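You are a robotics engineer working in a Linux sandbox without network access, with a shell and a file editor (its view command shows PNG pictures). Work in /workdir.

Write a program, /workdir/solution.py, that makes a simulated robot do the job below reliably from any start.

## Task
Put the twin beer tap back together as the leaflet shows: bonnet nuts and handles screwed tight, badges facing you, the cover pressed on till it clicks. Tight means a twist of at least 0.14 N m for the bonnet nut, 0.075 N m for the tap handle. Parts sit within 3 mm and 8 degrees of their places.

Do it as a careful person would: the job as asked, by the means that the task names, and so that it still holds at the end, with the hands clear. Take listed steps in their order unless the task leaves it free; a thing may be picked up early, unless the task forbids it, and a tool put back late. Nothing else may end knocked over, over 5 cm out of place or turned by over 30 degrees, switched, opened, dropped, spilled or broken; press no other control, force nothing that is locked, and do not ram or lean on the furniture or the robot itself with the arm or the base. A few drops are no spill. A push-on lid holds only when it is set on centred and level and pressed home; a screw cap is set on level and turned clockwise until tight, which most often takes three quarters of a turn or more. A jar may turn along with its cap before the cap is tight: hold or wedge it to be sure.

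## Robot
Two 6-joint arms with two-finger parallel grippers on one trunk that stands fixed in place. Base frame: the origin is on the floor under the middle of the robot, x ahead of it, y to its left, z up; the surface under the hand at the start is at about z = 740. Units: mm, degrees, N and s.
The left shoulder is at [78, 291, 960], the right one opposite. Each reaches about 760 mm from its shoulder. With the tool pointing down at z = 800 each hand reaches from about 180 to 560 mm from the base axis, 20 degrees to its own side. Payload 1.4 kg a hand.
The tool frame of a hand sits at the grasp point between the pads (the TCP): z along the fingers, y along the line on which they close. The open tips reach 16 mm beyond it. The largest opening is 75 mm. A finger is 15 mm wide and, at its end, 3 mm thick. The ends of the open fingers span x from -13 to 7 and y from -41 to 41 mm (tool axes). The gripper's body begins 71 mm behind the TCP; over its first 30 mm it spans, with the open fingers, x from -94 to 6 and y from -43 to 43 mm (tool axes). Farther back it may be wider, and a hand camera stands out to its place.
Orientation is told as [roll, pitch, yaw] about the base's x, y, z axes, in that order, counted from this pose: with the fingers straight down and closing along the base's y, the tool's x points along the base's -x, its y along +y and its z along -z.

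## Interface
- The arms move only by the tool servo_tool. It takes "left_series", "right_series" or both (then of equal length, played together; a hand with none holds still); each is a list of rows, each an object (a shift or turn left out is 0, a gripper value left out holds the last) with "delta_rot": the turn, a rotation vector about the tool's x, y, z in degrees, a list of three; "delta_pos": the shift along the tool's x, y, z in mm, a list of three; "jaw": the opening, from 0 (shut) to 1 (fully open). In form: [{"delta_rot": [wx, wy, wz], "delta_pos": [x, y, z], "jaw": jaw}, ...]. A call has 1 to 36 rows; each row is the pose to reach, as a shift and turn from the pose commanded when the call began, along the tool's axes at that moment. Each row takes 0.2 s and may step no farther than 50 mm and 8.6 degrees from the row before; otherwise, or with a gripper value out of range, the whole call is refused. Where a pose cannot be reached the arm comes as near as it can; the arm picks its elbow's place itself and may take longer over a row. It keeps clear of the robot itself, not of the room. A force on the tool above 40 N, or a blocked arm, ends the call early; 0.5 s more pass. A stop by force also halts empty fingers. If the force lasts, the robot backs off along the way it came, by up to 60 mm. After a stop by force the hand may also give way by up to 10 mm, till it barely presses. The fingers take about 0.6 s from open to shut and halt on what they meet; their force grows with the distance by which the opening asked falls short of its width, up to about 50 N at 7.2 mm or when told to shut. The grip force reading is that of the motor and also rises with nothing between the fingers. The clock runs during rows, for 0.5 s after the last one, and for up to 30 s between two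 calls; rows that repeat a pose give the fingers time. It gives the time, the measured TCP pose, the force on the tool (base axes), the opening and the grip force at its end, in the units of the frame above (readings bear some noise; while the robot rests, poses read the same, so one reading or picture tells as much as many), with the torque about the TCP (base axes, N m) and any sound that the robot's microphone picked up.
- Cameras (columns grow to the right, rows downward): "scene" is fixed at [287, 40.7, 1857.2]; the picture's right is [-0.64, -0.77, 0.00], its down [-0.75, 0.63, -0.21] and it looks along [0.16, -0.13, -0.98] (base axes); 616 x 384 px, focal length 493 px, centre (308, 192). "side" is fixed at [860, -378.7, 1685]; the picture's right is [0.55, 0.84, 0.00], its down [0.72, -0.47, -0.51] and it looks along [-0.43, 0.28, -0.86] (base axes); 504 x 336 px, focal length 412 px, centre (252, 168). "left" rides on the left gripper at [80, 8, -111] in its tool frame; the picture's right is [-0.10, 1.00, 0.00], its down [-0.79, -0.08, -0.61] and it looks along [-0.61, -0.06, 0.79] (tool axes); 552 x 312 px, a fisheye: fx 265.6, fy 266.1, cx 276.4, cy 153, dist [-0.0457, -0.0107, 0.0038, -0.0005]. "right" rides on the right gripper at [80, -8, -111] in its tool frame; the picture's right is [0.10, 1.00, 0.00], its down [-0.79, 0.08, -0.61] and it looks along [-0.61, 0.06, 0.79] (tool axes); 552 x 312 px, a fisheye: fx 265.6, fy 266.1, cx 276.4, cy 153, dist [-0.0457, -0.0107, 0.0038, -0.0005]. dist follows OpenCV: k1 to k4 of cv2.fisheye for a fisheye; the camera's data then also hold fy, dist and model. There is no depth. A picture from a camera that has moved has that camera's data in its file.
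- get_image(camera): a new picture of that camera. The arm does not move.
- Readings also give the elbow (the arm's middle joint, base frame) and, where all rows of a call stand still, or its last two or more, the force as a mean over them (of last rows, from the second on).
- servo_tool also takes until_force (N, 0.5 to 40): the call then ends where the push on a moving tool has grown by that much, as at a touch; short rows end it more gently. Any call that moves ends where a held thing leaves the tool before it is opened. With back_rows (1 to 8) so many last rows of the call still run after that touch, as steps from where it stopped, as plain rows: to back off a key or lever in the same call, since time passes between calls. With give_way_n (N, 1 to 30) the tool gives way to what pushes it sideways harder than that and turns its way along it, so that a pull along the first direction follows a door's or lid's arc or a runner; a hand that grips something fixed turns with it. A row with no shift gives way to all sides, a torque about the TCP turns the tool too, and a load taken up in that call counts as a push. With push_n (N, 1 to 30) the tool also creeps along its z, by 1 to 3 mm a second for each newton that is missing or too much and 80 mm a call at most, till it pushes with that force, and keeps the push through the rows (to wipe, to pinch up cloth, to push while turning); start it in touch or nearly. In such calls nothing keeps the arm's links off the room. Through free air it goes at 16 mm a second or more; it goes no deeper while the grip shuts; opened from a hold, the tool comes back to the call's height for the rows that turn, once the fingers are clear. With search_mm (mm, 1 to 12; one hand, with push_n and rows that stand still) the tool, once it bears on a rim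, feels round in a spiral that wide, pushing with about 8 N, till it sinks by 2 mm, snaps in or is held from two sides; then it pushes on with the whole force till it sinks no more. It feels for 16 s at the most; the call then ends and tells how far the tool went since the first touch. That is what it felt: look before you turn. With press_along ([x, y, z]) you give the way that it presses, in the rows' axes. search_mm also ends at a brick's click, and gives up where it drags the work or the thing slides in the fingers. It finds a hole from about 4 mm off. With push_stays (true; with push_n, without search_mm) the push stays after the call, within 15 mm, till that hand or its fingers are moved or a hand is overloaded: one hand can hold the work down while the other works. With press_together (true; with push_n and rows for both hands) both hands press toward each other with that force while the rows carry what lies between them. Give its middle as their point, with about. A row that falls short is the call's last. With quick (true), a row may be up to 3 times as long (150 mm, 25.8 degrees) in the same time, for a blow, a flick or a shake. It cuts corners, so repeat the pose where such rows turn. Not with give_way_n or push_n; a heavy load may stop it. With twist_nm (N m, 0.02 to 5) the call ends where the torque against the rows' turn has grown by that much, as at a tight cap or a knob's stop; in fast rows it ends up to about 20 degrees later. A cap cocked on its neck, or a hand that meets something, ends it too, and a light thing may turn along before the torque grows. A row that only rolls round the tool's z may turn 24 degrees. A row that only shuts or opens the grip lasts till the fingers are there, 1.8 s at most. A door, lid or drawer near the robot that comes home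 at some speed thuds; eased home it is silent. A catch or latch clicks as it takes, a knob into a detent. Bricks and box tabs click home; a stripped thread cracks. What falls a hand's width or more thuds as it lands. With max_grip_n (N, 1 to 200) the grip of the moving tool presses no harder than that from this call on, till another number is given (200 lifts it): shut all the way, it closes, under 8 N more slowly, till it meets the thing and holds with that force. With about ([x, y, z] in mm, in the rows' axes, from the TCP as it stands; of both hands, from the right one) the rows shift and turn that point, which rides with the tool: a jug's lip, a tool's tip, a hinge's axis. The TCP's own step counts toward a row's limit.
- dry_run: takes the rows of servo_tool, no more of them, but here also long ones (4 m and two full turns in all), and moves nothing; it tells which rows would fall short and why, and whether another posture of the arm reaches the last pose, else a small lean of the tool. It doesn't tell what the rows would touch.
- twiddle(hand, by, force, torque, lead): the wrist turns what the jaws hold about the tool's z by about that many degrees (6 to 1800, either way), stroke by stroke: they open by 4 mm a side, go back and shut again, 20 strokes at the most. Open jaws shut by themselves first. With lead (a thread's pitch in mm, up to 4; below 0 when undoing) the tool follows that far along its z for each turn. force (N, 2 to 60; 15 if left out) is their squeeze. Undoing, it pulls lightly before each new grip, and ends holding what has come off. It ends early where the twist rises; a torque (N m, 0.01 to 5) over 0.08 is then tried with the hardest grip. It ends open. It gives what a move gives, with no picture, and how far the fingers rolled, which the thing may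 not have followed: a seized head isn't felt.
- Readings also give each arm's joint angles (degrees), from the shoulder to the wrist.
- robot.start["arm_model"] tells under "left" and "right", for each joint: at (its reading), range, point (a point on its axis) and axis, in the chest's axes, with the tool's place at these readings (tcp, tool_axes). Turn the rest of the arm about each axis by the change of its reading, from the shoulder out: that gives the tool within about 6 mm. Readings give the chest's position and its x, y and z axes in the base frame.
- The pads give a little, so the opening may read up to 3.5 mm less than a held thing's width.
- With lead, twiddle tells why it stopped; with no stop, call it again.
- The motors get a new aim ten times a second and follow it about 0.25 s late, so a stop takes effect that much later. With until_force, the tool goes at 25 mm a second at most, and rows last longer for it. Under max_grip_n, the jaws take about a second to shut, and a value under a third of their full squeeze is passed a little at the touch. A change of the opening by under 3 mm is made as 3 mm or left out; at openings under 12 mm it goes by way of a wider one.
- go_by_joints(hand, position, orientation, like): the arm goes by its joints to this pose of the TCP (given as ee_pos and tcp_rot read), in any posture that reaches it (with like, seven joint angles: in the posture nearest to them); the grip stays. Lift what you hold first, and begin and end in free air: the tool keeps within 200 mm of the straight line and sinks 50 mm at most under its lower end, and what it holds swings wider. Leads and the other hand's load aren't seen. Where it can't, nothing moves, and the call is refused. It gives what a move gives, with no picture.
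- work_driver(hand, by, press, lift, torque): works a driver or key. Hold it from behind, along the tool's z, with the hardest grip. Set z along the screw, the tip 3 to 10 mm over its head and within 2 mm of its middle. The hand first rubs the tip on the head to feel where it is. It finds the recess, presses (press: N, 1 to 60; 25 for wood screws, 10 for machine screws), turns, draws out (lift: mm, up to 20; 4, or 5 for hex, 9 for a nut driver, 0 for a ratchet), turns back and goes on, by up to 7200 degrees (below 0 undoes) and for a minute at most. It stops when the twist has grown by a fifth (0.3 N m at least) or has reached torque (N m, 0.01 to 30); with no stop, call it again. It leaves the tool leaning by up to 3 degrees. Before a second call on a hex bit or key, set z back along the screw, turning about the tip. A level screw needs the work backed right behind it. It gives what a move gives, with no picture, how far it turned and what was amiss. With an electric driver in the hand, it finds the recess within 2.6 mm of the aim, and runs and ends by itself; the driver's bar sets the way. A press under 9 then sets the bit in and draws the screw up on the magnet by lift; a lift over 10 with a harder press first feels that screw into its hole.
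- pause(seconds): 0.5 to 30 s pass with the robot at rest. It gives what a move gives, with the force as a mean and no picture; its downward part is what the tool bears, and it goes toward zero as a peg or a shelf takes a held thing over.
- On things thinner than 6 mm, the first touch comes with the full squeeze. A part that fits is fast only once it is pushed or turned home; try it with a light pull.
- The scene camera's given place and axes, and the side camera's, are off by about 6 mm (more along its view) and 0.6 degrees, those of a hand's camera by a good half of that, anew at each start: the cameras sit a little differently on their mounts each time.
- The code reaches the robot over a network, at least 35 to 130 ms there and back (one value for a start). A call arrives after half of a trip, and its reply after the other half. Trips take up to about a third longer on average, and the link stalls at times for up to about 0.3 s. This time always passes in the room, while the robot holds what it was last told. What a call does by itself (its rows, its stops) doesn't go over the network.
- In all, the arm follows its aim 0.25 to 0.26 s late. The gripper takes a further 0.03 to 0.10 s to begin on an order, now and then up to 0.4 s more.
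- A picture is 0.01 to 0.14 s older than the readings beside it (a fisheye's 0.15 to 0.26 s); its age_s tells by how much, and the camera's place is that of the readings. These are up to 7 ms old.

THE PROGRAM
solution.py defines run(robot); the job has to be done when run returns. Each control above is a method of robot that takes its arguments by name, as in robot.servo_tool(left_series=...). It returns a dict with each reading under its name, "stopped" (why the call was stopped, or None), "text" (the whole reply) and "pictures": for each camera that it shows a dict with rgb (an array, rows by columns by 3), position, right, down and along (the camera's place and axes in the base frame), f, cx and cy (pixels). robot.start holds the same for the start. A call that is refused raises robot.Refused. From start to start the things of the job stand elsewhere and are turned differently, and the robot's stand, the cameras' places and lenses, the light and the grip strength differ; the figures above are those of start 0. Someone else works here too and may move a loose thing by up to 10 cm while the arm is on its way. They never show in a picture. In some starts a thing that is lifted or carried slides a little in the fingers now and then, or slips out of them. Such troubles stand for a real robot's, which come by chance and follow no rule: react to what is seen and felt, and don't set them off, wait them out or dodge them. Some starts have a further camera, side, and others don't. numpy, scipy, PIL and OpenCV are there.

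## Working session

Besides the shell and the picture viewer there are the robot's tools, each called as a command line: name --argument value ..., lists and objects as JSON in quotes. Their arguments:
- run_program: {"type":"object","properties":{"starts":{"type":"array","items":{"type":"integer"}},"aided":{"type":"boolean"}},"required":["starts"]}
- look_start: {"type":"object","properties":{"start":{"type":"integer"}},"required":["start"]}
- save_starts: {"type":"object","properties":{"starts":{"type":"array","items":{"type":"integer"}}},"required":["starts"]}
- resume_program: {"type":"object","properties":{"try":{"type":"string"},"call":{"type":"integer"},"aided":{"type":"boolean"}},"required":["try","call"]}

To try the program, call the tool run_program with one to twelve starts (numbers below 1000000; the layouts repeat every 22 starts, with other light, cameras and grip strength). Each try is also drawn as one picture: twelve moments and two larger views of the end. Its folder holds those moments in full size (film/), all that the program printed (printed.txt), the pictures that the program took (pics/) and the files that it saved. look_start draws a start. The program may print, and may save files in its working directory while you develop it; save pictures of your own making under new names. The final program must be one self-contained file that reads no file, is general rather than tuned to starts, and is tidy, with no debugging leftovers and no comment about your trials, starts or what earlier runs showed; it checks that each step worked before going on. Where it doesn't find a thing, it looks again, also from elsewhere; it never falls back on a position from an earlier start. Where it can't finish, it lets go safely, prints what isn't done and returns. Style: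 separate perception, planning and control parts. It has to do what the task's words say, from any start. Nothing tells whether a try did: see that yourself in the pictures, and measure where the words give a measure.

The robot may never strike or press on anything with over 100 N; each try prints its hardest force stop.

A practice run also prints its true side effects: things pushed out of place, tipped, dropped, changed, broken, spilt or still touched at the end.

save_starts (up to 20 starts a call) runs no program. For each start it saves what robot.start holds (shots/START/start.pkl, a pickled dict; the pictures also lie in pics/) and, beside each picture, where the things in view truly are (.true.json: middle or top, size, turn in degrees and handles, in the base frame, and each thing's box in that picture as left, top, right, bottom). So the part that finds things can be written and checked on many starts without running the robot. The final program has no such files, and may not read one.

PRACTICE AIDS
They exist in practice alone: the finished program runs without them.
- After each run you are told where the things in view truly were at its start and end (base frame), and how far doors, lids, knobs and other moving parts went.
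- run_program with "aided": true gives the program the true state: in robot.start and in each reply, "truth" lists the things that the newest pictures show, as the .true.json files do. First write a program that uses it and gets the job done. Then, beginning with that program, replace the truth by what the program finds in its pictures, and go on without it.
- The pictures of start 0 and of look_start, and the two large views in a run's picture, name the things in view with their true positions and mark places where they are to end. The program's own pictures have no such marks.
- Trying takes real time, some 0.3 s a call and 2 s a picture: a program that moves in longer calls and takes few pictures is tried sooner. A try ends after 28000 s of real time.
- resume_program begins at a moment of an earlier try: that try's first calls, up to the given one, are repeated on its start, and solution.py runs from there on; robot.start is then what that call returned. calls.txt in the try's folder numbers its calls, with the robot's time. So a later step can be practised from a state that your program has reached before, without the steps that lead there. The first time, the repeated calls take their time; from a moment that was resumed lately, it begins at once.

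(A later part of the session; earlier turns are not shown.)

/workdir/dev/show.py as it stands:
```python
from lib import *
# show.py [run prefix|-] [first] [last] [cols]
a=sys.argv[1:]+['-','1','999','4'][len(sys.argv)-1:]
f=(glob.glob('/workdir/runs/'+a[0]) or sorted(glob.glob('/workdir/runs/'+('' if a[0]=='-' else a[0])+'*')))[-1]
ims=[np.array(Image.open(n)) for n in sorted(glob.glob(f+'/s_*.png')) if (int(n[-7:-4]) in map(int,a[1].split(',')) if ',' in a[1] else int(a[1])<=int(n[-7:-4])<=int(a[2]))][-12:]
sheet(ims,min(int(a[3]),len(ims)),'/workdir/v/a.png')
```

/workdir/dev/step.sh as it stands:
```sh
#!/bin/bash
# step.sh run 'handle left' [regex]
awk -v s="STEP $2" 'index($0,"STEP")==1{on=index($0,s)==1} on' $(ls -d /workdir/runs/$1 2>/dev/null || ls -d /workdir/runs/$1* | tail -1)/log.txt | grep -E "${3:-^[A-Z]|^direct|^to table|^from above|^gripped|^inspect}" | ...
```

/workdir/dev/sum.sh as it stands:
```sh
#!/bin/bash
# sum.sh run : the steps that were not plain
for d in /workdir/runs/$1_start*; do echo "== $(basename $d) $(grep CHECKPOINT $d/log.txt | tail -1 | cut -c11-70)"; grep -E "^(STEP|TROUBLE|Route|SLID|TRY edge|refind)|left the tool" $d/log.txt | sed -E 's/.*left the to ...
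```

run_program --starts '[126,128,129,130,131,132,133,134]'

```text
start 126: the program ran to its end; ended at 1416 s after 773 calls; force stops 0; side effects: none; picture: runs/099_start126/film.png
truly, at the start (base frame, mm): seat ring middle [485.0, 421.0, 746.0], turned -161.0 degrees; ball lever middle [481.0, 229.0, 788.0], turned -80.0 degrees; friction ring middle [330.0, -59.0, 744.0], turned -147.0 degrees; beer badge middle [494.0, 155.0, 783.0], turned -80.0 degrees; seat ring middle [700.0, -410.0, 746.0], turned 56.0 degrees; ball lever middle [593.0, -298.0, 788.0], turned -76.0 degrees; friction ring middle [314.0, -376.0, 744.0], turned 59.0 degrees; water badge middle [574.0, -226.0, 783.0], turned -76.0 degrees; bonnet nut middle [435.0, 59.0, 757.0], turned -164.0 degrees; tap handle middle [421.0, 290.0, 761.0], turned -103.0 degrees; bonnet nut middle [411.0, -266.0, 757.0], turned 52.0 degrees; tap handle middle [646.0, -394.0, 760.0], turned 176.0 degrees; manifold cover middle [276.0, 12.0, 747.0], turned 40.0 degrees; parts board middle [441.0, 222.0, 759.0], turned -80.0 degrees
truly, at the end (base frame, mm): ball lever middle [456.0, 9.0, 855.0], turned -90.0 degrees; friction ring middle [457.0, 9.0, 858.0], turned -154.0 degrees; beer badge middle [532.0, 9.0, 861.0], turned -89.0 degrees; seat ring middle [457.0, -130.0, 839.0], turned 90.0 degrees; ball lever middle [457.0, -131.0, 855.0], turned -90.0 degrees; friction ring middle [457.0, -131.0, 858.0], turned 136.0 degrees; water badge middle [532.0, -130.0, 861.0], turned -89.0 degrees; bonnet nut middle [457.0, 10.0, 849.0], turned -165.0 degrees; tap handle middle [456.0, 9.0, 922.0], turned 122.0 degrees; bonnet nut middle [457.0, -130.0, 849.0], turned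 76.0 degrees; tap handle middle [457.0, -131.0, 922.0], turned -139.0 degrees; manifold cover middle [532.0, -60.0, 843.0], turned -16.0 degrees; parts board middle [441.0, 221.0, 759.0], turned -80.0 degrees; parts board middle [554.0, -308.0, 759.0], turned -76.0 degrees

start 128: the program ran to its end; ended at 1573 s after 836 calls; force stops 0; side effects: none; picture: runs/099_start128/film.png
truly, at the start (base frame, mm): seat ring middle [364.0, 112.0, 746.0], turned -4.0 degrees; ball lever middle [540.0, 143.0, 788.0], turned -82.0 degrees; friction ring middle [490.0, 10.0, 750.0], turned -169.0 degrees; beer badge middle [551.0, 69.0, 783.0], turned -82.0 degrees; seat ring middle [443.0, -195.0, 746.0], turned 146.0 degrees; ball lever middle [471.0, -399.0, 788.0], turned -61.0 degrees; friction ring middle [570.0, -217.0, 750.0], turned 154.0 degrees; water badge middle [435.0, -333.0, 783.0], turned -61.0 degrees; bonnet nut middle [429.0, -128.0, 757.0], turned -6.0 degrees; tap handle middle [393.0, 341.0, 751.0], turned 108.0 degrees; bonnet nut middle [393.0, -371.0, 767.0], turned 133.0 degrees; tap handle middle [479.0, -282.0, 750.0], turned 68.0 degrees; manifold cover middle [292.0, -123.0, 747.0], turned -56.0 degrees; parts board middle [436.0, -418.0, 759.0], turned -61.0 degrees; parts board middle [500.0, 138.0, 759.0], turned -82.0 degrees
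truly, at the end (base frame, mm): seat ring middle [457.0, -90.0, 839.0], turned -26.0 degrees; ball lever middle [457.0, -90.0, 855.0], turned -91.0 degrees; friction ring middle [457.0, -89.0, 858.0], turned -166.0 degrees; beer badge middle [533.0, -91.0, 861.0], turned -90.0 degrees; seat ring middle [457.0, -230.0, 839.0], turned 124.0 degrees; ball lever middle [457.0, -230.0, 855.0], turned -91.0 degrees; friction ring middle [457.0, -230.0, 858.0], turned 128.0 degrees; water badge middle [532.0, -230.0, 861.0], turned -92.0 degrees; bonnet nut middle [457.0, -90.0, 849.0], turned -26.0 degrees; tap handle middle [457.0, -90.0, 922.0], turned -125.0 degrees; bonnet nut middle [457.0, -230.0, 849.0], turned 133.0 degrees; tap handle middle [457.0, -230.0, 922.0], turned -109.0 degrees; manifold cover middle [532.0, -160.0, 843.0], turned -97.0 degrees; parts board middle [436.0, -418.0, 759.0], turned -61.0 degrees; parts board middle [500.0, 138.0, 759.0], turned -82.0 degrees

start 129: the program ran to its end; ended at 1561 s after 854 calls; force stops 0; side effects: none; picture: runs/099_start129/film.png
truly, at the start (base frame, mm): seat ring middle [393.0, 218.0, 749.0], turned 95.0 degrees; ball lever middle [527.0, 144.0, 788.0], turned -90.0 degrees; friction ring middle [597.0, 49.0, 744.0], turned -56.0 degrees; beer badge middle [528.0, 69.0, 783.0], turned -90.0 degrees; seat ring middle [542.0, -483.0, 756.0], turned -48.0 degrees; ball lever middle [560.0, -399.0, 788.0], turned -89.0 degrees; friction ring middle [401.0, -229.0, 744.0], turned 143.0 degrees; water badge middle [558.0, -324.0, 783.0], turned -89.0 degrees; bonnet nut middle [448.0, 116.0, 767.0], turned 32.0 degrees; tap handle middle [340.0, 67.0, 751.0], turned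 -116.0 degrees; bonnet nut middle [667.0, -289.0, 757.0], turned 84.0 degrees; tap handle middle [475.0, -418.0, 761.0], turned 132.0 degrees; manifold cover middle [312.0, -312.0, 747.0], turned -112.0 degrees; parts board middle [487.0, 144.0, 759.0], turned -90.0 degrees; parts board middle [520.0, -400.0, 759.0], turned -89.0 degrees
truly, at the end (base frame, mm): seat ring middle [507.0, -40.0, 839.0], turned 28.0 degrees; ball lever middle [507.0, -40.0, 855.0], turned -92.0 degrees; friction ring middle [507.0, -40.0, 858.0], turned -69.0 degrees; beer badge middle [582.0, -40.0, 861.0], turned -90.0 degrees; seat ring middle [507.0, -180.0, 839.0], turned -23.0 degrees; ball lever middle [506.0, -180.0, 855.0], turned -92.0 degrees; friction ring middle [506.0, -179.0, 858.0], turned 126.0 degrees; water badge middle [582.0, -180.0, 861.0], turned -91.0 degrees; bonnet nut middle [507.0, -40.0, 849.0], turned 22.0 degrees; tap handle middle [507.0, -40.0, 922.0], turned 165.0 degrees; bonnet nut middle [507.0, -180.0, 849.0], turned 110.0 degrees; tap handle middle [506.0, -180.0, 922.0], turned 168.0 degrees; manifold cover middle [582.0, -110.0, 843.0], turned -142.0 degrees; parts board middle [487.0, 143.0, 759.0], turned -90.0 degrees; parts board middle [520.0, -400.0, 759.0], turned -89.0 degrees

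start 130: the program ran to its end; ended at 1354 s after 741 calls; force stops 0; side effects: none; picture: runs/099_start130/film.png
truly, at the start (base frame, mm): seat ring middle [479.0, 88.0, 746.0], turned 164.0 degrees; ball lever middle [557.0, 244.0, 788.0], turned -87.0 degrees; friction ring middle [419.0, 54.0, 744.0], turned 58.0 degrees; beer badge middle [561.0, 169.0, 783.0], turned -87.0 degrees; seat ring middle [444.0, -159.0, 746.0], turned -66.0 degrees; ball lever middle [475.0, -373.0, 788.0], turned -112.0 degrees; friction ring middle [352.0, -414.0, 754.0], turned 173.0 degrees; water badge middle [503.0, -303.0, 783.0], turned -112.0 degrees; bonnet nut middle [294.0, -37.0, 757.0], turned -41.0 degrees; tap handle middle [528.0, 377.0, 757.0], turned 18.0 degrees; bonnet nut middle [478.0, -263.0, 767.0], turned -101.0 degrees; tap handle middle [326.0, -502.0, 751.0], turned -159.0 degrees; manifold cover middle [424.0, -45.0, 747.0], turned -63.0 degrees; parts board middle [438.0, -358.0, 759.0], turned -112.0 degrees; parts board middle [517.0, 241.0, 759.0], turned -87.0 degrees
truly, at the end (base frame, mm): ball lever middle [457.0, 10.0, 855.0], turned -92.0 degrees; beer badge middle [532.0, 9.0, 861.0], turned -89.0 degrees; ball lever middle [457.0, -130.0, 855.0], turned -92.0 degrees; water badge middle [532.0, -130.0, 861.0], turned -91.0 degrees; bonnet nut middle [457.0, 10.0, 849.0], turned -12.0 degrees; tap handle middle [457.0, 10.0, 922.0], turned 70.0 degrees; bonnet nut middle [457.0, -130.0, 849.0], turned -70.0 degrees; tap handle middle [457.0, -130.0, 922.0], turned -169.0 degrees; manifold cover middle [532.0, -60.0, 843.0], turned -74.0 degrees; parts board middle [438.0, -358.0, 759.0], turned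 -112.0 degrees; parts board middle [517.0, 241.0, 759.0], turned -87.0 degrees

start 131: the program ran to its end; ended at 1358 s after 757 calls; force stops 0; side effects: none; picture: runs/099_start131/film.png
truly, at the start (base frame, mm): seat ring middle [564.0, 27.0, 746.0], turned 13.0 degrees; ball lever middle [487.0, 155.0, 788.0], turned -90.0 degrees; friction ring middle [405.0, 298.0, 744.0], turned 40.0 degrees; beer badge middle [487.0, 80.0, 783.0], turned -90.0 degrees; seat ring middle [311.0, -83.0, 746.0], turned -125.0 degrees; ball lever middle [459.0, -357.0, 788.0], turned -90.0 degrees; friction ring middle [620.0, -469.0, 744.0], turned -53.0 degrees; water badge middle [458.0, -282.0, 783.0], turned -90.0 degrees; bonnet nut middle [276.0, 304.0, 757.0], turned -163.0 degrees; tap handle middle [323.0, 88.0, 751.0], turned -88.0 degrees; bonnet nut middle [493.0, -451.0, 767.0], turned 1.0 degrees; tap handle middle [466.0, -551.0, 751.0], turned -152.0 degrees; manifold cover middle [614.0, 181.0, 747.0], turned -69.0 degrees; parts board middle [447.0, 155.0, 759.0], turned -90.0 degrees; parts board middle [419.0, -357.0, 759.0], turned -90.0 degrees
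truly, at the end (base frame, mm): seat ring middle [457.0, -40.0, 839.0], turned 59.0 degrees; ball lever middle [456.0, -41.0, 855.0], turned -91.0 degrees; beer badge middle [532.0, -40.0, 861.0], turned -89.0 degrees; ball lever middle [457.0, -180.0, 855.0], turned -90.0 degrees; friction ring middle [458.0, -181.0, 858.0], turned -50.0 degrees; water badge middle [532.0, -181.0, 861.0], turned -90.0 degrees; bonnet nut middle [457.0, -40.0, 849.0], turned 88.0 degrees; tap handle middle [456.0, -41.0, 922.0], turned -154.0 degrees; bonnet nut middle [457.0, -180.0, 849.0], turned 37.0 degrees; tap handle middle [457.0, -180.0, 922.0], turned -150.0 degrees; manifold cover middle [532.0, -110.0, 843.0], turned -48.0 degrees; parts board middle [419.0, -357.0, 759.0], turned -90.0 degrees; parts board middle [447.0, 155.0, 759.0], turned -90.0 degrees

start 132: the program ran to its end; ended at 1726 s after 926 calls; force stops 0; side effects: tap seat1 on the floor; picture: runs/099_start132/film.png
truly, at the start (base frame, mm): seat ring middle [669.0, 201.0, 746.0], turned -77.0 degrees; ball lever middle [547.0, 189.0, 788.0], turned -85.0 degrees; friction ring middle [512.0, -75.0, 744.0], turned -126.0 degrees; beer badge middle [553.0, 114.0, 783.0], turned -85.0 degrees; seat ring middle [540.0, -192.0, 749.0], turned 3.0 degrees; ball lever middle [542.0, -339.0, 788.0], turned -89.0 degrees; friction ring middle [329.0, -373.0, 744.0], turned -37.0 degrees; water badge middle [540.0, -264.0, 783.0], turned -89.0 degrees; bonnet nut middle [431.0, -10.0, 757.0], turned -172.0 degrees; tap handle middle [456.0, 322.0, 755.0], turned 47.0 degrees; bonnet nut middle [366.0, -233.0, 757.0], turned 152.0 degrees; tap handle middle [508.0, -372.0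, 761.0], turned 179.0 degrees; manifold cover middle [438.0, -75.0, 747.0], turned -50.0 degrees; parts board middle [507.0, 186.0, 759.0], turned -85.0 degrees; parts board middle [502.0, -340.0, 759.0], turned -89.0 degrees
truly, at the end (base frame, mm): ball lever middle [506.0, 10.0, 855.0], turned -92.0 degrees; beer badge middle [580.0, 9.0, 861.0], turned -89.0 degrees; seat ring middle [247.0, -818.0, 9.0], turned 13.0 degrees; ball lever middle [506.0, -131.0, 851.0], turned -90.0 degrees; friction ring middle [506.0, -131.0, 855.0], turned 23.0 degrees; water badge middle [582.0, -130.0, 861.0], turned -90.0 degrees; bonnet nut middle [507.0, 10.0, 849.0], turned -163.0 degrees; tap handle middle [506.0, -131.0, 918.0], turned 149.0 degrees; bonnet nut middle [507.0, -130.0, 849.0], turned 153.0 degrees; tap handle middle [506.0, 10.0, 922.0], turned -168.0 degrees; manifold cover middle [582.0, -60.0, 843.0], turned -60.0 degrees; parts board middle [502.0, -340.0, 759.0], turned -89.0 degrees; parts board middle [507.0, 186.0, 759.0], turned -85.0 degrees

start 133: the program ran to its end; ended at 1364 s after 758 calls; force stops 0; side effects: none; picture: runs/099_start133/film.png
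truly, at the start (base frame, mm): seat ring middle [370.0, -96.0, 746.0], turned 100.0 degrees; ball lever middle [509.0, 276.0, 788.0], turned -90.0 degrees; friction ring middle [570.0, 47.0, 750.0], turned -111.0 degrees; beer badge middle [509.0, 201.0, 783.0], turned -90.0 degrees; seat ring middle [390.0, -431.0, 746.0], turned -55.0 degrees; ball lever middle [448.0, -271.0, 788.0], turned -97.0 degrees; friction ring middle [481.0, -337.0, 751.0], turned 155.0 degrees; water badge middle [457.0, -197.0, 783.0], turned -97.0 degrees; bonnet nut middle [315.0, 61.0, 757.0], turned -160.0 degrees; tap handle middle [382.0, 6.0, 751.0], turned 96.0 degrees; bonnet nut middle [408.0, -184.0, 767.0], turned 87.0 degrees; tap handle middle [587.0, -322.0, 751.0], turned -73.0 degrees; manifold cover middle [241.0, 0.0, 747.0], turned 32.0 degrees; parts board middle [408.0, -266.0, 759.0], turned -97.0 degrees; parts board middle [469.0, 276.0, 759.0], turned -90.0 degrees
truly, at the end (base frame, mm): seat ring middle [457.0, 60.0, 839.0], turned 119.0 degrees; ball lever middle [456.0, 60.0, 855.0], turned -91.0 degrees; friction ring middle [456.0, 60.0, 858.0], turned -115.0 degrees; beer badge middle [532.0, 59.0, 861.0], turned -90.0 degrees; seat ring middle [457.0, -80.0, 839.0], turned -2.0 degrees; ball lever middle [457.0, -80.0, 855.0], turned -92.0 degrees; friction ring middle [457.0, -80.0, 858.0], turned -171.0 degrees; water badge middle [532.0, -80.0, 861.0], turned -90.0 degrees; bonnet nut middle [457.0, 60.0, 849.0], turned -139.0 degrees; tap handle middle [456.0, 60.0, 922.0], turned -115.0 degrees; bonnet nut middle [457.0, -80.0, 849.0], turned 106.0 degrees; tap handle middle [457.0, -80.0, 922.0], turned -170.0 degrees; manifold cover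 middle [532.0, -10.0, 843.0], turned -28.0 degrees; parts board middle [408.0, -266.0, 759.0], turned -97.0 degrees; parts board middle [469.0, 276.0, 759.0], turned -90.0 degrees

start 134: the program ran to its end; ended at 1475 s after 830 calls; force stops 0; side effects: none; picture: runs/099_start134/film.png
truly, at the start (base frame, mm): seat ring middle [296.0, -50.0, 746.0], turned -62.0 degrees; ball lever middle [599.0, 245.0, 788.0], turned -95.0 degrees; friction ring middle [359.0, 289.0, 744.0], turned -177.0 degrees; beer badge middle [592.0, 170.0, 783.0], turned -95.0 degrees; seat ring middle [327.0, 49.0, 746.0], turned 167.0 degrees; ball lever middle [464.0, -308.0, 788.0], turned -104.0 degrees; friction ring middle [401.0, 109.0, 744.0], turned -117.0 degrees; water badge middle [482.0, -236.0, 783.0], turned -104.0 degrees; bonnet nut middle [406.0, 371.0, 757.0], turned -97.0 degrees; tap handle middle [500.0, 196.0, 761.0], turned -106.0 degrees; bonnet nut middle [327.0, -313.0, 762.0], turned 86.0 degrees; tap handle middle [610.0, -159.0, 751.0], turned 173.0 degrees; manifold cover middle [392.0, -22.0, 747.0], turned 158.0 degrees; parts board middle [425.0, -299.0, 759.0], turned -104.0 degrees; parts board middle [559.0, 248.0, 759.0], turned -95.0 degrees
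truly, at the end (base frame, mm): seat ring middle [457.0, -80.0, 839.0], turned -89.0 degrees; ball lever middle [456.0, 60.0, 855.0], turned -90.0 degrees; friction ring middle [456.0, 60.0, 858.0], turned 158.0 degrees; beer badge middle [532.0, 60.0, 861.0], turned -90.0 degrees; seat ring middle [457.0, 60.0, 839.0], turned 180.0 degrees; ball lever middle [456.0, -81.0, 855.0], turned -90.0 degrees; friction ring middle [456.0, -80.0, 858.0], turned -161.0 degrees; water badge middle [532.0, -80.0, 861.0], turned -91.0 degrees; bonnet nut middle [457.0, 60.0, 849.0], turned -137.0 degrees; tap handle middle [456.0, 60.0, 922.0], turned 169.0 degrees; bonnet nut middle [457.0, -80.0, 849.0], turned -176.0 degrees; tap handle middle [456.0, -81.0, 922.0], turned -86.0 degrees; manifold cover middle [532.0, -10.0, 843.0], turned 148.0 degrees; parts board middle [425.0, -299.0, 759.0], turned -104.0 degrees; parts board middle [559.0, 248.0, 759.0], turned -95.0 degrees
```

```bash
cd /workdir; dev/sum.sh 099 220; dev/step.sh 099_start132 'seat ring right' '^T |TRY|Route|TROUBLE|refind|grip' 170 | head -80;  dev/step.sh 099_start132 'ball lever right' '^T |TRY|Route|TROUBLE|refind|grip|SLID' 170 | head -60
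```

```text
== 099_start126  0 call 772 real 963 cpu 160 rss 444
cover left: cove fit 1.05 right 30 30 [-256 71 7] 0 | !the cover is no longer where it was | cove fit 1.31 right 30 30 [-277 5 7] 0 | e | 
seat ring right: seat rest 3.97 right 41 40 [169 -351 6] 1 | seat fit 0.56 right 10 10 [-156 -432 6] 0 | e | 
== 099_start128  0 call 835 real 1068 cpu 211 rss 442
friction ring left: fric rest 3.85 left 23 20 [-43 170 10] 89 | fric fit 2.13 left 11 80 [-227 188 10] 91 | e | 
friction ring right: fric drag 7.34 right 22 15 [38 -57 10] 0 | fric drag 5.84 right 25 23 [46 -62 11] 30 | fric drag 6.47 right 31 25 [54 -62 4] 0 | fric fit 1.28 right 20 20 [72 -125 4] 1 | e | 
handle right: hand rest 3.04 right 12 10 [-53 -122 10] 87 | hand fit 0.86 left 3 90 [-255 163 10] 87 | e | 
== 099_start129  0 call 853 real 1076 cpu 178 rss 441
seat ring left: seat fit 2.7 left 39 50 [-189 328 9] 89 | e | e | e | e | e | e | e | e | !the seat ring does not go into its place | seat fit 2.37 right 20 70 [-228 83 9] 90 | e | refind [0.76 0.73] | 
== 099_start130  0 call 740 real 959 cpu 156 rss 442
friction ring left: fric fit 1.19 left 41 40 [-113 114 4] 1 | !the friction ring is no longer where it was | fric fit 1.09 left 30 30 [-39 154 4] 1 | e | 
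== 099_start131  0 call 756 real 940 cpu 158 rss 441
seat ring right: seat fit 0.63 right 10 10 [-221 27 6] 0 | DROP | !the right hand was stopped on its way | seat rest 4.12 right 30 30 [-76 91 6] 0 | S [-0.05 -0 2.26 -0.56 0.14 -0.3] | seat fit 0.66 right 11 10 [-217 65 
== 099_start132  0 call 925 real 1179 cpu 221 rss 442
seat ring left: seat fit 1.14 left 31 30 [86 261 6] 1 | e | e | e | e | e | e | e | e | !the seat ring does not go into its place | seat fit 0.79 left 21 20 [-231 126 6] 1 | !the seat ring is no longer where it was | sea
seat ring right: seat rest 4.97 right 0 0 [-43 -132 9] 90 | seat fit 2.41 left 29 60 [-283 42 9] 91 | e | S [13.99 0.79 5.55 -0.99 3.11 1.46] | S [23.95 2.22 -31.78 -1.3 3.94 2.08] | S [8.4 0.91 -0.06 -0.33 3.75 1.79] | 
friction ring left: fric drag 2.6 right 48 48 [-70 -15 4] 0 | fric fit 1.41 left 40 40 [-100 -7 4] 0 | e | 
handle left: hand fit 1.78 left 19 70 [-123 383 11] 89 | !the handle is no longer where it was | hand fit 0.83 right 7 80 [-73 -309 20] 87 | e | 
== 099_start133  0 call 757 real 962 cpu 168 rss 444
friction ring left: fric drag 6.26 left 51 43 [38 56 10] 0 | fric drag 4.98 left 46 46 [49 89 10] 90 | fric fit 3.82 left 24 70 [62 155 10] 89 | e | 
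== 099_start134  0 call 829 real 1005 cpu 174 rss 444
cover left: cove fit 1.13 left 30 30 [-139 -11 7] 0 | !the cover is no longer where it was | cove rest 4.56 right 50 50 [-103 41 7] 1 | cove fit 1.05 right 30 30 [-162 -3 7] 0 | e | 
seat ring left: seat fit 0.74 left 11 10 [-206 59 6] 1 | e | e | e | 
bonnet nut right: bonn fit 1.61 right 19 10 [-204 -302 21] 22 | refind [0.61 0.57] | !the right hand met something | refind [0.63 0.6] | 
handle left: hand fit 2.39 right 37 50 [78 -148 10] 87 | !the handle is no longer where it was | hand fit 1.01 left 17 70 [-29 205 20] 87 | S [-0.63 -0.7 2.33 0.38 -1.76 -0.65] | e | 
Route seat rest 4.97 ('right',0,0) [-43.0,-132.0,9.0] 90
T 42 - fit 0.75 off [241.8,-163.6,-0.0] tilt 90 F [-7,-1,0]
T 43 - fit 0.74 off [241.6,-163.8,-0.0] tilt 90 F [-2,0,2]
  send r 2 to [540.2,-195.6,760.2] err [-0.1,0.2,1.2] [0.0,0.2,-0.3] F [-4.5,-1.2,1.9] T [-0.02,0.0,-0.03] w 16.3 50.0 {'max_grip_n': 200} 
gripped 16.3 17.8
T 44 H fit 0.70 off [240.7,-164.1,42.9] tilt 91 F [-1,0,-2]
T 45 H fit 0.75 off [1.8,3.3,39.0] tilt 89 F [0,1,1]
T 46 H fit 0.77 off [-0.4,-0.2,6.1] tilt 90 F [-3,-3,1]
  send r 2 to [303.2,-9.6,759.5] err [-0.9,0.1,1.9] [-0.2,-0.0,-0.0] F [-1.2,-0.9,1.7] T [-0.02,0.01,-0.02] w 31.4 0.1 {'max_grip_n': 200} 
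Route seat fit 2.41 ('left',29,60) [-283.0,42.0,9.0] 91
T 47 - fit 0.86 off [-210.9,107.0,-84.3] tilt 89 F [-2,1,2]
T 48 - fit 0.85 off [-210.8,107.0,-84.3] tilt 89 F [0,0,1]
  send l 2 to [305.7,-5.1,758.8] err [0.2,1.1,0.3] [0.1,-0.2,-0.1] F [0.5,0.0,1.2] T [0.1,0.03,0.01] w 16.3 49.9 {'max_grip_n': 200} 
gripped 16.3 17.8
T 49 H fit 0.84 off [-210.3,106.5,-43.0] tilt 89 F [0,0,-3]
T 50 H fit 0.75 off [-3.8,-5.6,20.3] tilt 1 F [-2,2,1]
TRY edge seat ring 0 0
T 51 H fit 0.76 off [3.7,3.4,-4.3] tilt 5 F [0,-1,2]
T 52 H fit 0.70 off [-30.5,19.7,-2.6] tilt 5 F [2,-3,-2]
T 53 H fit 0.68 off [-3.0,-1.6,4.1] tilt 5 F [-1,-1,1]
T 54 H fit 0.54 off [-4.0,5.5,1.7] tilt 3 F [-3,3,0]
  send l 2 to [529.2,-136.8,874.1] err [0.5,-1.0,1.8] [-0.1,-0.2,0.2] F [-0.4,-0.8,1.3] T [-0.03,-0.02,-0.03] w 31.4 0.0 {'max_grip_n': 200} 
T 55 - fit 0.26 off [-4.0,5.5,1.7] tilt 3 F [0,0,-2]
refind [0.56,0.51]
T 56 - fit 0.56 off [-2.1,-0.3,-2.3] tilt 3 F [3,-1,2]
Route ball fit 0.79 ('right',20,20) [-40.0,-279.0,48.0] 0
T 65 - fit 0.61 off [37.3,-209.0,-67.2] tilt 3 F [6,-1,-1]
T 66 - fit 0.57 off [37.3,-208.7,-67.3] tilt 3 F [-2,0,2]
  send r 2 to [540.8,-336.1,810.4] err [-0.1,0.1,1.0] [-0.1,0.0,-0.1] F [-0.1,0.3,2.7] T [0.04,0.05,-0.04] w 6.5 49.4 {'max_grip_n': 200} 
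gripped 6.5 8
T 67 H fit 0.60 off [35.3,-208.2,-26.4] tilt 2 F [2,0,-3]
T 68 H fit 0.58 off [-1.2,1.0,44.3] tilt 0 F [0,0,1]
TRY edge ball lever 0 0
T 69 H fit 0.59 off [0.8,-2.0,29.0] tilt 8 F [5,1,0]
T 70 H fit 0.58 off [2.0,0.1,31.1] tilt 8 F [-2,-2,-1]
T 71 H fit 0.55 off [-1.9,0.7,19.5] tilt 0 F [-5,-2,-2]
TRY lower ball lever 0.0 1 [0.0,0.0,0.0]
T 72 H fit 0.53 off [1.1,0.7,-2.0] tilt 0 F [-5,-2,-2]
  send r 2 to [507.5,-125.0,877.4] err [1.1,1.8,0.9] [0.3,-0.1,0.1] F [-4.8,-2.2,-1.2] T [0.05,-0.04,0.0] w 21.5 0.0 {'max_grip_n': 200} 
T 73 - fit 0.58 off [0.4,0.3,-3.9] tilt 2 F [0,0,-2]
```

```bash
cd /workdir && dev/step.sh 099_start132 'seat ring right' . 200 | sed -n '/^T 49/,$p' | cut -c1-200; rm -f v/a.png; dev/py show.py 099_start132 49,50,51,52,53,54,55,56,69,72,73 0 4;  sed -n '/def check_hold/,/def hand_over/p' src/d_survey.py; sed -n '/def loosen_grip/,/^$/p' src/d_survey.py
```

```text
T 49 H fit 0.84 off [-210.3,106.5,-43.0] tilt 89 F [0,0,-3]
  send l 21 to [496.9,-125.1,872.1] err [-1.1,-0.8,0.8] [-0.2,0.5,-0.3] F [-2.2,1.9,0.9] T [0.02,0.08,0.03] w 16.3 50.1  
improve left doubt 0.6 ['part'] [[33.0,44.0]]
improve left doubt 6.1 ['part'] [[34.0,44.0]]
slide? 0.0 0.75 0.77 [-0.4,-0.19,-0.35,0.25,0.36,-0.38]
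improve left doubt 4.9 ['part'] [[34.0,44.0]]
slide? 0.03 0.75 0.77 [0.07,-0.18,-0.77,0.23,2.14,-0.36]
improve left doubt 3.1 ['tap','left board','right board'] [[363.0,526.0],[0.0,0.0],[52.0,93.0]]
T 50 H fit 0.75 off [-3.8,-5.6,20.3] tilt 1 F [-2,2,1]
TRY edge seat ring 0 0
  send l 3 to [497.9,-119.9,860.2] err [-0.2,-0.6,1.9] [-0.1,0.5,-0.2] F [0.3,-1.3,1.6] T [0.0,0.03,-0.06] w 16.3 49.8  
improve left doubt 0.6 ['part'] [[25.0,44.0]]
improve left doubt 6.1 ['part'] [[58.0,75.0]]
slide? 0.0 0.57 0.76 [13.99,0.79,5.55,-0.99,3.11,1.46]
improve left doubt 4.9 ['part'] [[30.0,44.0]]
slide? 0.03 0.57 0.7 [11.57,0.6,9.46,-0.63,-0.66,0.76]
SLID [13.99,0.79,5.55,-0.99,3.11,1.46]
improve left doubt 1.9 ['tap','left board','right board'] [[317.0,488.0],[0.0,0.0],[42.0,82.0]]
T 51 H fit 0.76 off [3.7,3.4,-4.3] tilt 5 F [0,-1,2]
  send l 3 to [496.8,-116.6,869.0] err [0.4,2.2,-3.7] [0.6,0.3,0.2] F [2.5,-2.2,-1.9] T [0.04,0.03,0.01] w 16.3 50.1  
  send l 2 to [496.5,-120.7,875.0] err [0.8,1.4,-2.7] [0.5,-0.0,0.5] F [2.1,-2.8,-2.1] T [0.05,0.01,0.02] w 16.3 50.0  
improve left doubt 0.6 ['part'] [[3.0,75.0]]
improve left doubt 6.0 ['part'] [[43.0,75.0]]
slide? 0.0 0.04 0.57 [9.47,0.56,1.88,-0.52,3.01,1.0]
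improve left doubt 4.9 ['part'] [[43.0,75.0]]
slide? 0.03 0.04 0.57 [9.21,0.55,2.45,-0.4,3.96,1.15]
improve left doubt 13.5 ['part'] [[57.0,80.0]]
slide? 0.08 0.04 0.7 [23.95,2.22,-31.78,-1.3,3.94,2.08]
SLID [23.95,2.22,-31.78,-1.3,3.94,2.08]
improve left doubt 1.5 ['tap','left board','right board'] [[271.0,394.0],[0.0,0.0],[38.0,63.0]]
T 52 H fit 0.70 off [-30.5,19.7,-2.6] tilt 5 F [2,-3,-2]
  send l 5 to [524.1,-138.8,892.1] err [-1.1,0.5,0.4] [0.5,-0.1,0.3] F [-4.4,4.1,0.9] T [0.04,-0.02,0.02] w 16.3 50.1  
  send l 2 to [525.1,-138.0,890.8] err [-1.3,0.7,1.3] [0.3,-0.1,0.3] F [-2.6,2.2,1.4] T [0.04,0.01,0.01] w 16.3 49.7  
  send l 2 to [526.1,-138.1,889.7] err [-0.8,0.4,1.7] [0.1,-0.1,0.3] F [-1.0,-0.8,1.3] T [0.05,0.01,0.06] w 16.3 50.3  
improve left doubt 1.0 ['part'] [[6.0,81.0]]
improve left doubt 8.5 ['part'] [[55.0,81.0]]
slide? 0.0 0.07 0.68 [8.4,0.91,-0.06,-0.33,3.75,1.79]
improve left doubt 11.2 ['part'] [[55.0,81.0]]
slide? 0.03 0.07 0.68 [8.07,1.01,1.14,-0.04,4.25,1.98]
improve left doubt 32.6 ['part'] [[27.0,46.0]]
slide? 0.08 0.07 0.59 [6.79,-0.67,5.06,-2.32,2.09,0.94]
SLID [8.4,0.91,-0.06,-0.33,3.75,1.79]
improve left doubt 2.5 ['tap','left board','right board'] [[211.0,301.0],[0.0,0.0],[10.0,14.0]]
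T 53 H fit 0.68 off [-3.0,-1.6,4.1] tilt 5 F [-1,-1,1]
  send l 34 to [529.4,-136.8,875.0] err [0.6,-1.0,2.5] [-0.3,-0.3,0.3] F [-3.4,2.9,0.5] T [-0.02,-0.06,0.04] w 16.3 49.7  
improve left doubt 1.2 ['part'] [[9.0,39.0]]
improve left doubt 9.0 ['part'] [[19.0,36.0]]
slide? 0.0 0.24 0.54 [-9.35,0.43,-5.31,-0.03,1.03,0.66]
improve left doubt 12.1 ['part'] [[19.0,37.0]]
slide? 0.03 0.24 0.53 [-6.44,0.51,-10.15,0.28,8.41,0.71]
improve left doubt 35.3 ['part'] [[21.0,35.0]]
slide? 0.08 0.24 0.6 [-16.7,1.28,8.67,0.09,-3.35,1.2]
SLID [-9.35,0.43,-5.31,-0.03,1.03,0.66]
improve left doubt 7.6 ['tap','left board','right board'] [[241.0,348.0],[0.0,0.0],[22.0,34.0]]
T 54 H fit 0.54 off [-4.0,5.5,1.7] tilt 3 F [-3,3,0]
  send l 2 to [529.2,-136.8,874.1] err [0.5,-1.0,1.8] [-0.1,-0.2,0.2] F [-0.4,-0.8,1.3] T [-0.03,-0.02,-0.03] w 31.4 0.0 {'max_grip_n': 200} 
  send l 3 to [529.6,-137.4,891.5] err [-0.6,0.0,-2.2] [0.1,-0.1,0.0] F [-0.1,-0.4,-2.1] T [-0.02,-0.04,0.02] w 31.4 0.2  
improve left doubt 4.5 ['tap','left board','right board','part'] [[228.0,335.0],[0.0,0.0],[17.0,25.0],[20.0,78.0]]
improve left doubt 3.9 ['tap','left board','right board'] [[255.0,369.0],[0.0,0.0],[17.0,25.0]]
T 55 - fit 0.26 off [-4.0,5.5,1.7] tilt 3 F [0,0,-2]
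  send l 17 to [239.4,292.8,1009.6] err [0.7,-0.4,1.2] [0.3,0.0,0.3] F [2.6,-1.4,1.7] T [0.05,-0.02,0.04] w 31.4 0.1  heard: thud,thud
  send r 9 to [459.4,-125.0,926.8] err [-3.7,-0.6,1.2] [0.3,0.3,0.6] F [-1.9,-0.8,0.5] T [0.01,0.06,0.02] w 31.4 0.1  
  send r 9 to [475.8,-152.6,925.0] err [-1.3,-0.7,-0.7] [0.0,0.2,-0.3] F [5.2,1.1,0.3] T [-0.01,0.01,-0.02] w 31.4 0.0  
improve right doubt 2.2 ['tap','left board','right board'] [[346.0,558.0],[50.0,88.0],[43.0,81.0]]
improve right doubt 1.5 ['tap','left board','right board'] [[343.0,527.0],[33.0,50.0],[3.0,4.0]]
improve right doubt 2.6 ['part'] [[32.0,58.0]]
improve right doubt 2.0 ['part'] [[32.0,58.0]]
improve right doubt 3.8 ['part'] [[37.0,72.0]]
improve right doubt 2.2 ['part'] [[40.0,71.0]]
refind [0.56,0.51]
T 56 - fit 0.56 off [-2.1,-0.3,-2.3] tilt 3 F [3,-1,2]
    def check_hold(self, picture, fresh, carried):
        """Fits the held part to a picture, and gives the fit.

        Every picture shows it alike, so one counts only if the grip is fresh or the part has clearly slid.
        How large the part looks depends a little on what lies behind it, and so tells nothing of a slide.
        The likeliest slide, above all for a part just carried, is straight down; the others bear a handicap.
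        """
        kept = self.covariance.copy()
        self.loosen("part size", [0.025])
        firm, support = self._fit(picture, ["part"])
        found, fit, sized, slides = support.get("part", [0.0])[0], share_of(support.values()), self.covariance, []
        for deviations, sinking, handicap in self.SLIDES[:2 + (fit < 0.45)]:
            self.covariance = sized.copy()
            self.loosen_grip(deviations, sinking)
            loose, support = self._fit(picture, ["part"])
            share = share_of(support.values())
            dbg("slide?", handicap, fit, share, loose and loose[1][-7:-1] - self.state("part"))  # DBG
            if share > 0.47:
                shift = loose[1][np.isin(loose[0], self.SLOTS["part"])] - self.state("part")
                sunk = carried and not handicap and 2.2 < norm(shift[:3]) < 18 and share > fit - 0.005
                if sunk or share > fit + (0.05 if fresh else 0.08) and support["part"][0] > 1.1 * found + 3:
                    slides.append((share - handicap, share, loose, self.covariance))
        if slides:
            _, fit, loose, self.covariance = max(slides, key=first)
            dbg("SLID", loose[1][-7:-1] - self.state("part"))  # DBG
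            self._update(*loose)
            return fit
        self.covariance = sized if fresh else kept
        if fresh and fit > 0.4:
            self._update(*firm)
        return fit
    def loosen_grip(self, deviations, sinking=0.0):
        """Allows for the held part having shifted, turned about the pads, and sunk between them by about this much."""
        change = np.eye(6, 7)
        change[:3, 3:6] = np.cross(np.eye(3), np.radians(self.held.p - PADS)).T
        change[:3, 6] = UP @ self.frame(self.holder).R * [1, 0, 1]
        change *= [*deviations, sinking]
        self.covariance[np.ix_(self.SLOTS["part"], self.SLOTS["part"])] += change @ change.T
```

View /workdir/v/a.png

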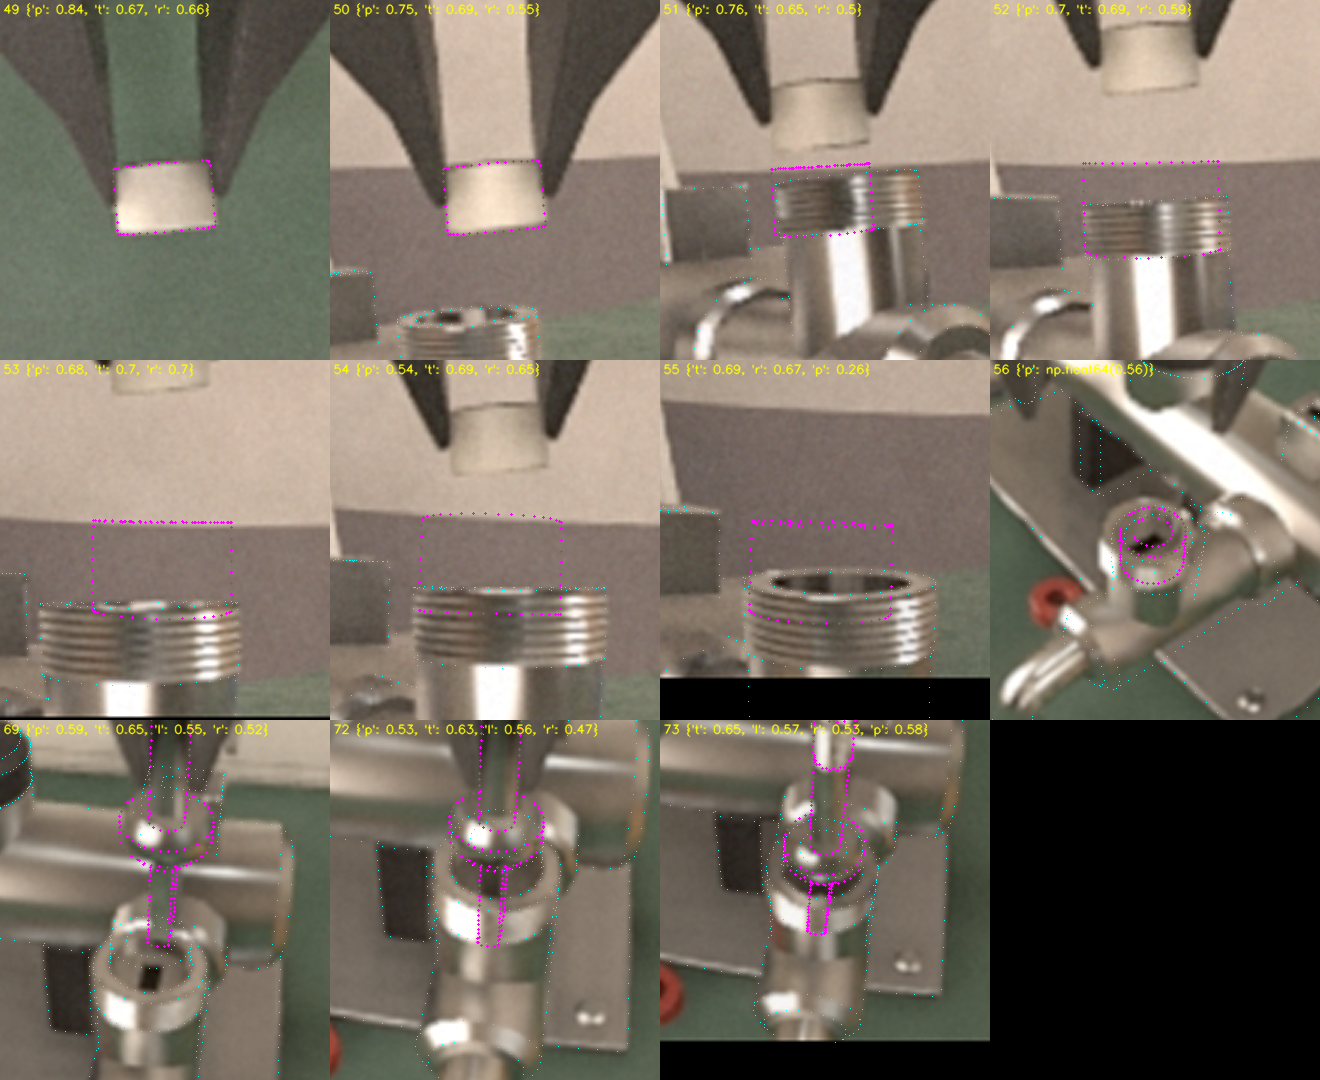

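```bash
cd /workdir && for r in 099_start129 099_start132; do dev/step.sh $r 'seat ring left' '^T |TRY|Route|TROUBLE|refind|SLID|heard' 130 | head -48; echo; done; dev/step.sh 099_start131 'seat ring right' '^T |TRY|Route|TROUBLE|refind|SLID|heard|gripped|left the' 230 | head -30
```

```text
Route seat fit 2.7 ('left',39,50) [-189.0,328.0,9.0] 89
T 10 - fit 0.74 off [-108.2,258.4,-84.2] tilt 89 F [1,1,-3]
T 11 - fit 0.80 off [-108.4,258.5,-84.2] tilt 88 F [-1,1,2]
T 12 H fit 0.70 off [-107.9,257.9,-39.6] tilt 88 F [0,0,-2]
T 13 H fit 0.75 off [0.8,3.9,18.9] tilt 0 F [0,0,1]
TRY edge seat ring 0 0
T 14 H fit 0.75 off [0.7,-0.2,9.9] tilt 8 F [-2,1,2]
T 15 H fit 0.81 off [0.0,-0.2,2.8] tilt 2 F [2,-4,2]
T 16 H fit 0.76 off [1.0,-0.1,2.8] tilt 2 F [2,-6,2]
TRY edge seat ring 0 0
T 17 H fit 0.75 off [1.8,0.6,8.0] tilt 8 F [1,0,1]
T 18 H fit 0.80 off [-0.0,-0.2,2.9] tilt 2 F [2,-7,4]
T 19 H fit 0.77 off [2.2,-1.0,3.8] tilt 2 F [-4,7,3]
TRY edge seat ring -1.2 0
T 20 H fit 0.74 off [0.3,0.8,7.8] tilt 8 F [-2,7,1]
T 21 H fit 0.80 off [-0.1,-0.1,2.9] tilt 2 F [4,-7,2]
T 22 H fit 0.76 off [1.0,-0.5,3.8] tilt 2 F [1,-5,3]
TRY edge seat ring 1.2 0
T 23 H fit 0.73 off [1.4,1.7,8.8] tilt 8 F [-3,7,2]
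T 24 H fit 0.81 off [-0.1,-0.2,2.8] tilt 1 F [-2,4,2]
T 25 H fit 0.78 off [1.6,-1.7,3.8] tilt 2 F [-2,5,0]
TRY edge seat ring 0 1
T 26 H fit 0.75 off [0.0,1.7,7.5] tilt 8 F [2,-3,0]
T 27 H fit 0.80 off [-0.1,-0.0,3.0] tilt 2 F [0,0,1]
T 28 H fit 0.77 off [1.8,-1.3,3.8] tilt 1 F [-3,7,2]
TRY edge seat ring 0 -1
T 29 H fit 0.75 off [1.5,1.1,8.6] tilt 8 F [1,0,1]
T 30 H fit 0.80 off [-0.1,-0.2,2.9] tilt 2 F [-1,1,2]
T 31 H fit 0.78 off [1.6,-1.8,3.9] tilt 2 F [1,-5,3]
TRY edge seat ring -2.4 0
T 32 H fit 0.73 off [-0.2,-0.1,7.8] tilt 8 F [0,-2,1]
T 33 H fit 0.76 off [-2.7,-1.8,3.9] tilt 2 F [1,-4,3]
T 34 H fit 0.77 off [1.4,-1.1,3.8] tilt 1 F [-4,6,2]
TRY edge seat ring 2.4 0
T 35 H fit 0.72 off [2.8,2.4,9.2] tilt 8 F [1,-1,1]
T 36 H fit 0.80 off [-0.2,-0.1,2.9] tilt 2 F [-1,2,3]
T 37 H fit 0.77 off [1.2,-0.7,3.8] tilt 2 F [-3,6,2]
TROUBLE seat ring left the seat ring does not go into its place
Route seat fit 2.37 ('right',20,70) [-228.0,83.0,9.0] 90
T 38 - fit 0.76 off [-149.6,7.7,-84.2] tilt 90 F [-2,-4,1]
T 39 - fit 0.73 off [-149.4,7.5,-84.3] tilt 89 F [1,0,2]
T 40 H fit 0.73 off [-149.8,6.9,-43.5] tilt 89 F [2,3,-3]
T 41 H fit 0.72 off [0.5,-1.8,21.9] tilt 0 F [0,0,3]
TRY edge seat ring 0 0
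T 42 H fit 0.71 off [1.1,1.5,10.1] tilt 8 F [1,0,3]
T 43 H fit 0.62 off [0.1,0.1,0.2] tilt 1 F [2,1,-2]
T 44 - fit 0.62 off [0.1,-0.0,-0.4] tilt 2 F [1,1,-3]
refind [0.76,0.73]

Route seat fit 1.14 ('left',31,30) [86.0,261.0,6.0] 1
T 10 - fit 0.84 off [160.9,190.4,-93.3] tilt 1 F [-7,1,1]
T 11 - fit 0.80 off [160.9,189.9,-93.3] tilt 1 F [0,0,0]
T 12 H fit 0.67 off [162.1,189.1,-50.4] tilt 0 F [-2,1,-2]
T 13 H fit 0.66 off [1.0,-0.3,23.6] tilt 0 F [0,0,1]
TRY edge seat ring 0 0
T 14 H fit 0.62 off [0.9,2.8,7.6] tilt 8 F [2,-2,-2]
T 15 H fit 0.60 off [1.3,1.0,9.8] tilt 8 F [4,-4,0]
T 16 H fit 0.63 off [-0.4,-0.1,5.8] tilt 0 F [-6,4,6]
TRY edge seat ring 0 0
T 17 H fit 0.63 off [-0.2,-1.7,8.5] tilt 8 F [0,0,-2]
T 18 H fit 0.66 off [-0.2,-0.1,5.8] tilt 1 F [-2,2,7]
TRY edge seat ring -1.2 0
T 19 H fit 0.63 off [-0.5,1.1,10.1] tilt 8 F [2,-3,1]
T 20 H fit 0.64 off [0.2,-0.2,5.8] tilt 1 F [-5,3,5]
TRY edge seat ring 1.2 0
T 21 H fit 0.61 off [1.7,-0.7,8.4] tilt 8 F [5,-3,-1]
T 22 H fit 0.63 off [1.0,-0.6,5.7] tilt 1 F [-6,4,6]
TRY edge seat ring 0 1
T 23 H fit 0.60 off [0.2,0.1,9.5] tilt 8 F [4,-3,-1]
T 24 H fit 0.65 off [-0.5,0.2,5.8] tilt 1 F [-6,3,6]
TRY edge seat ring 0 -1
T 25 H fit 0.61 off [0.8,-0.4,9.4] tilt 8 F [5,-3,0]
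T 26 H fit 0.64 off [0.1,-0.2,5.8] tilt 1 F [-5,3,6]
TRY edge seat ring -2.4 0
T 27 H fit 0.60 off [-1.8,1.7,10.2] tilt 8 F [4,-3,0]
T 28 H fit 0.57 off [-1.2,0.5,2.7] tilt 0 F [-5,4,2]
T 29 H fit 0.58 off [-1.0,0.6,2.6] tilt 0 F [-4,2,5]
TRY edge seat ring 2.4 0
T 30 H fit 0.61 off [2.8,-1.0,9.4] tilt 8 F [4,-2,0]
T 31 H fit 0.65 off [0.9,-0.5,5.8] tilt 1 F [-6,4,6]
TROUBLE seat ring left the seat ring does not go into its place
Route seat fit 0.79 ('left',21,20) [-231.0,126.0,6.0] 1
T 32 - fit 0.17 off [-155.7,56.2,-93.3] tilt 1 F [3,-2,0]
TROUBLE seat ring left the seat ring is no longer where it was
Route seat fit 0.79 ('left',21,20) [-244.0,65.0,6.0] 1
T 33 - fit 0.80 off [-169.2,-5.2,-93.3] tilt 1 F [2,-3,0]
T 34 - fit 0.82 off [-168.9,-5.2,-93.2] tilt 2 F [-1,1,2]
T 35 H fit 0.74 off [-168.7,-6.5,-51.0] tilt 1 F [1,-1,-2]
T 36 H fit 0.61 off [0.4,-0.4,21.0] tilt 0 F [-6,4,-1]
TRY edge seat ring 0 0
T 37 H fit 0.65 off [-1.1,-1.2,8.7] tilt 8 F [6,-4,0]
T 38 H fit 0.66 off [-0.4,-0.6,4.7] tilt 1 F [-6,4,1]
TRY edge seat ring 0 0
T 39 H fit 0.59 off [-0.6,-0.0,8.4] tilt 8 F [5,-3,0]
T 40 H fit 0.57 off [0.1,0.0,1.4] tilt 1 F [-6,4,-1]
T 41 - fit 0.73 off [-0.7,0.2,0.1] tilt 3 F [-2,2,-2]

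Route seat fit 0.63 ('right',10,10) [-221.0,27.0,6.0] 0
T 19 - fit 0.85 off [-146.3,97.5,-93.2] tilt 0 F [-2,-3,1]
T 20 - fit 0.83 off [-146.3,97.5,-93.3] tilt 1 F [0,0,2]
gripped 16.8 17.8
T 21 H fit 0.72 off [-146.8,96.9,-50.8] tilt 1 F [0,0,-2]
  send r 9 to [424.7,-141.1,884.1] err [-30.5,40.4,9.0] [0.2,-0.5,8.6] F [1.3,-0.4,0.7] T [-0.03,-0.02,-0.01] w 0.0 39.7  head pan,tilt: [-1.9,60.4] / stopped in row 5 (right hand): the held thing left the tool; the commanded pose
TROUBLE seat ring right the right hand was stopped on its way
Route seat rest 4.12 ('right',30,30) [-76.0,91.0,6.0] 0
T 22 - fit 0.85 off [139.8,25.0,0.0] tilt 1 F [-3,-4,0]
T 23 - fit 0.86 off [139.7,25.1,0.0] tilt 1 F [-3,-3,2]
gripped 16.8 17.8
SLID [-0.05,-0.0,2.26,-0.56,0.14,-0.3]
T 24 H fit 0.77 off [124.8,36.4,32.9] tilt 1 F [1,0,-2]
T 25 H fit 0.81 off [-0.8,2.1,36.6] tilt 0 F [0,0,1]
T 26 H fit 0.82 off [-0.5,1.0,4.9] tilt 0 F [-1,1,1]
Route seat fit 0.66 ('right',11,10) [-217.0,65.0,6.0] 1
T 27 - fit 0.84 off [-141.9,134.8,-93.2] tilt 1 F [-1,-3,1]
T 28 - fit 0.83 off [-141.8,134.8,-93.2] tilt 1 F [-1,-1,2]
gripped 16.4 17.8
T 29 H fit 0.73 off [-142.6,134.9,-52.1] tilt 0 F [-1,-1,-2]
T 30 H fit 0.69 off [-1.5,0.2,21.6] tilt 0 F [0,0,2]
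TRY edge seat ring 0 0
T 31 H fit 0.67 off [0.5,-0.7,7.7] tilt 8 F [-1,-1,-1]
T 32 H fit 0.67 off [-0.3,0.5,-0.1] tilt 1 F [-5,-2,1]
T 33 - fit 0.80 off [-0.6,0.5,0.6] tilt 3 F [4,0,-1]
```

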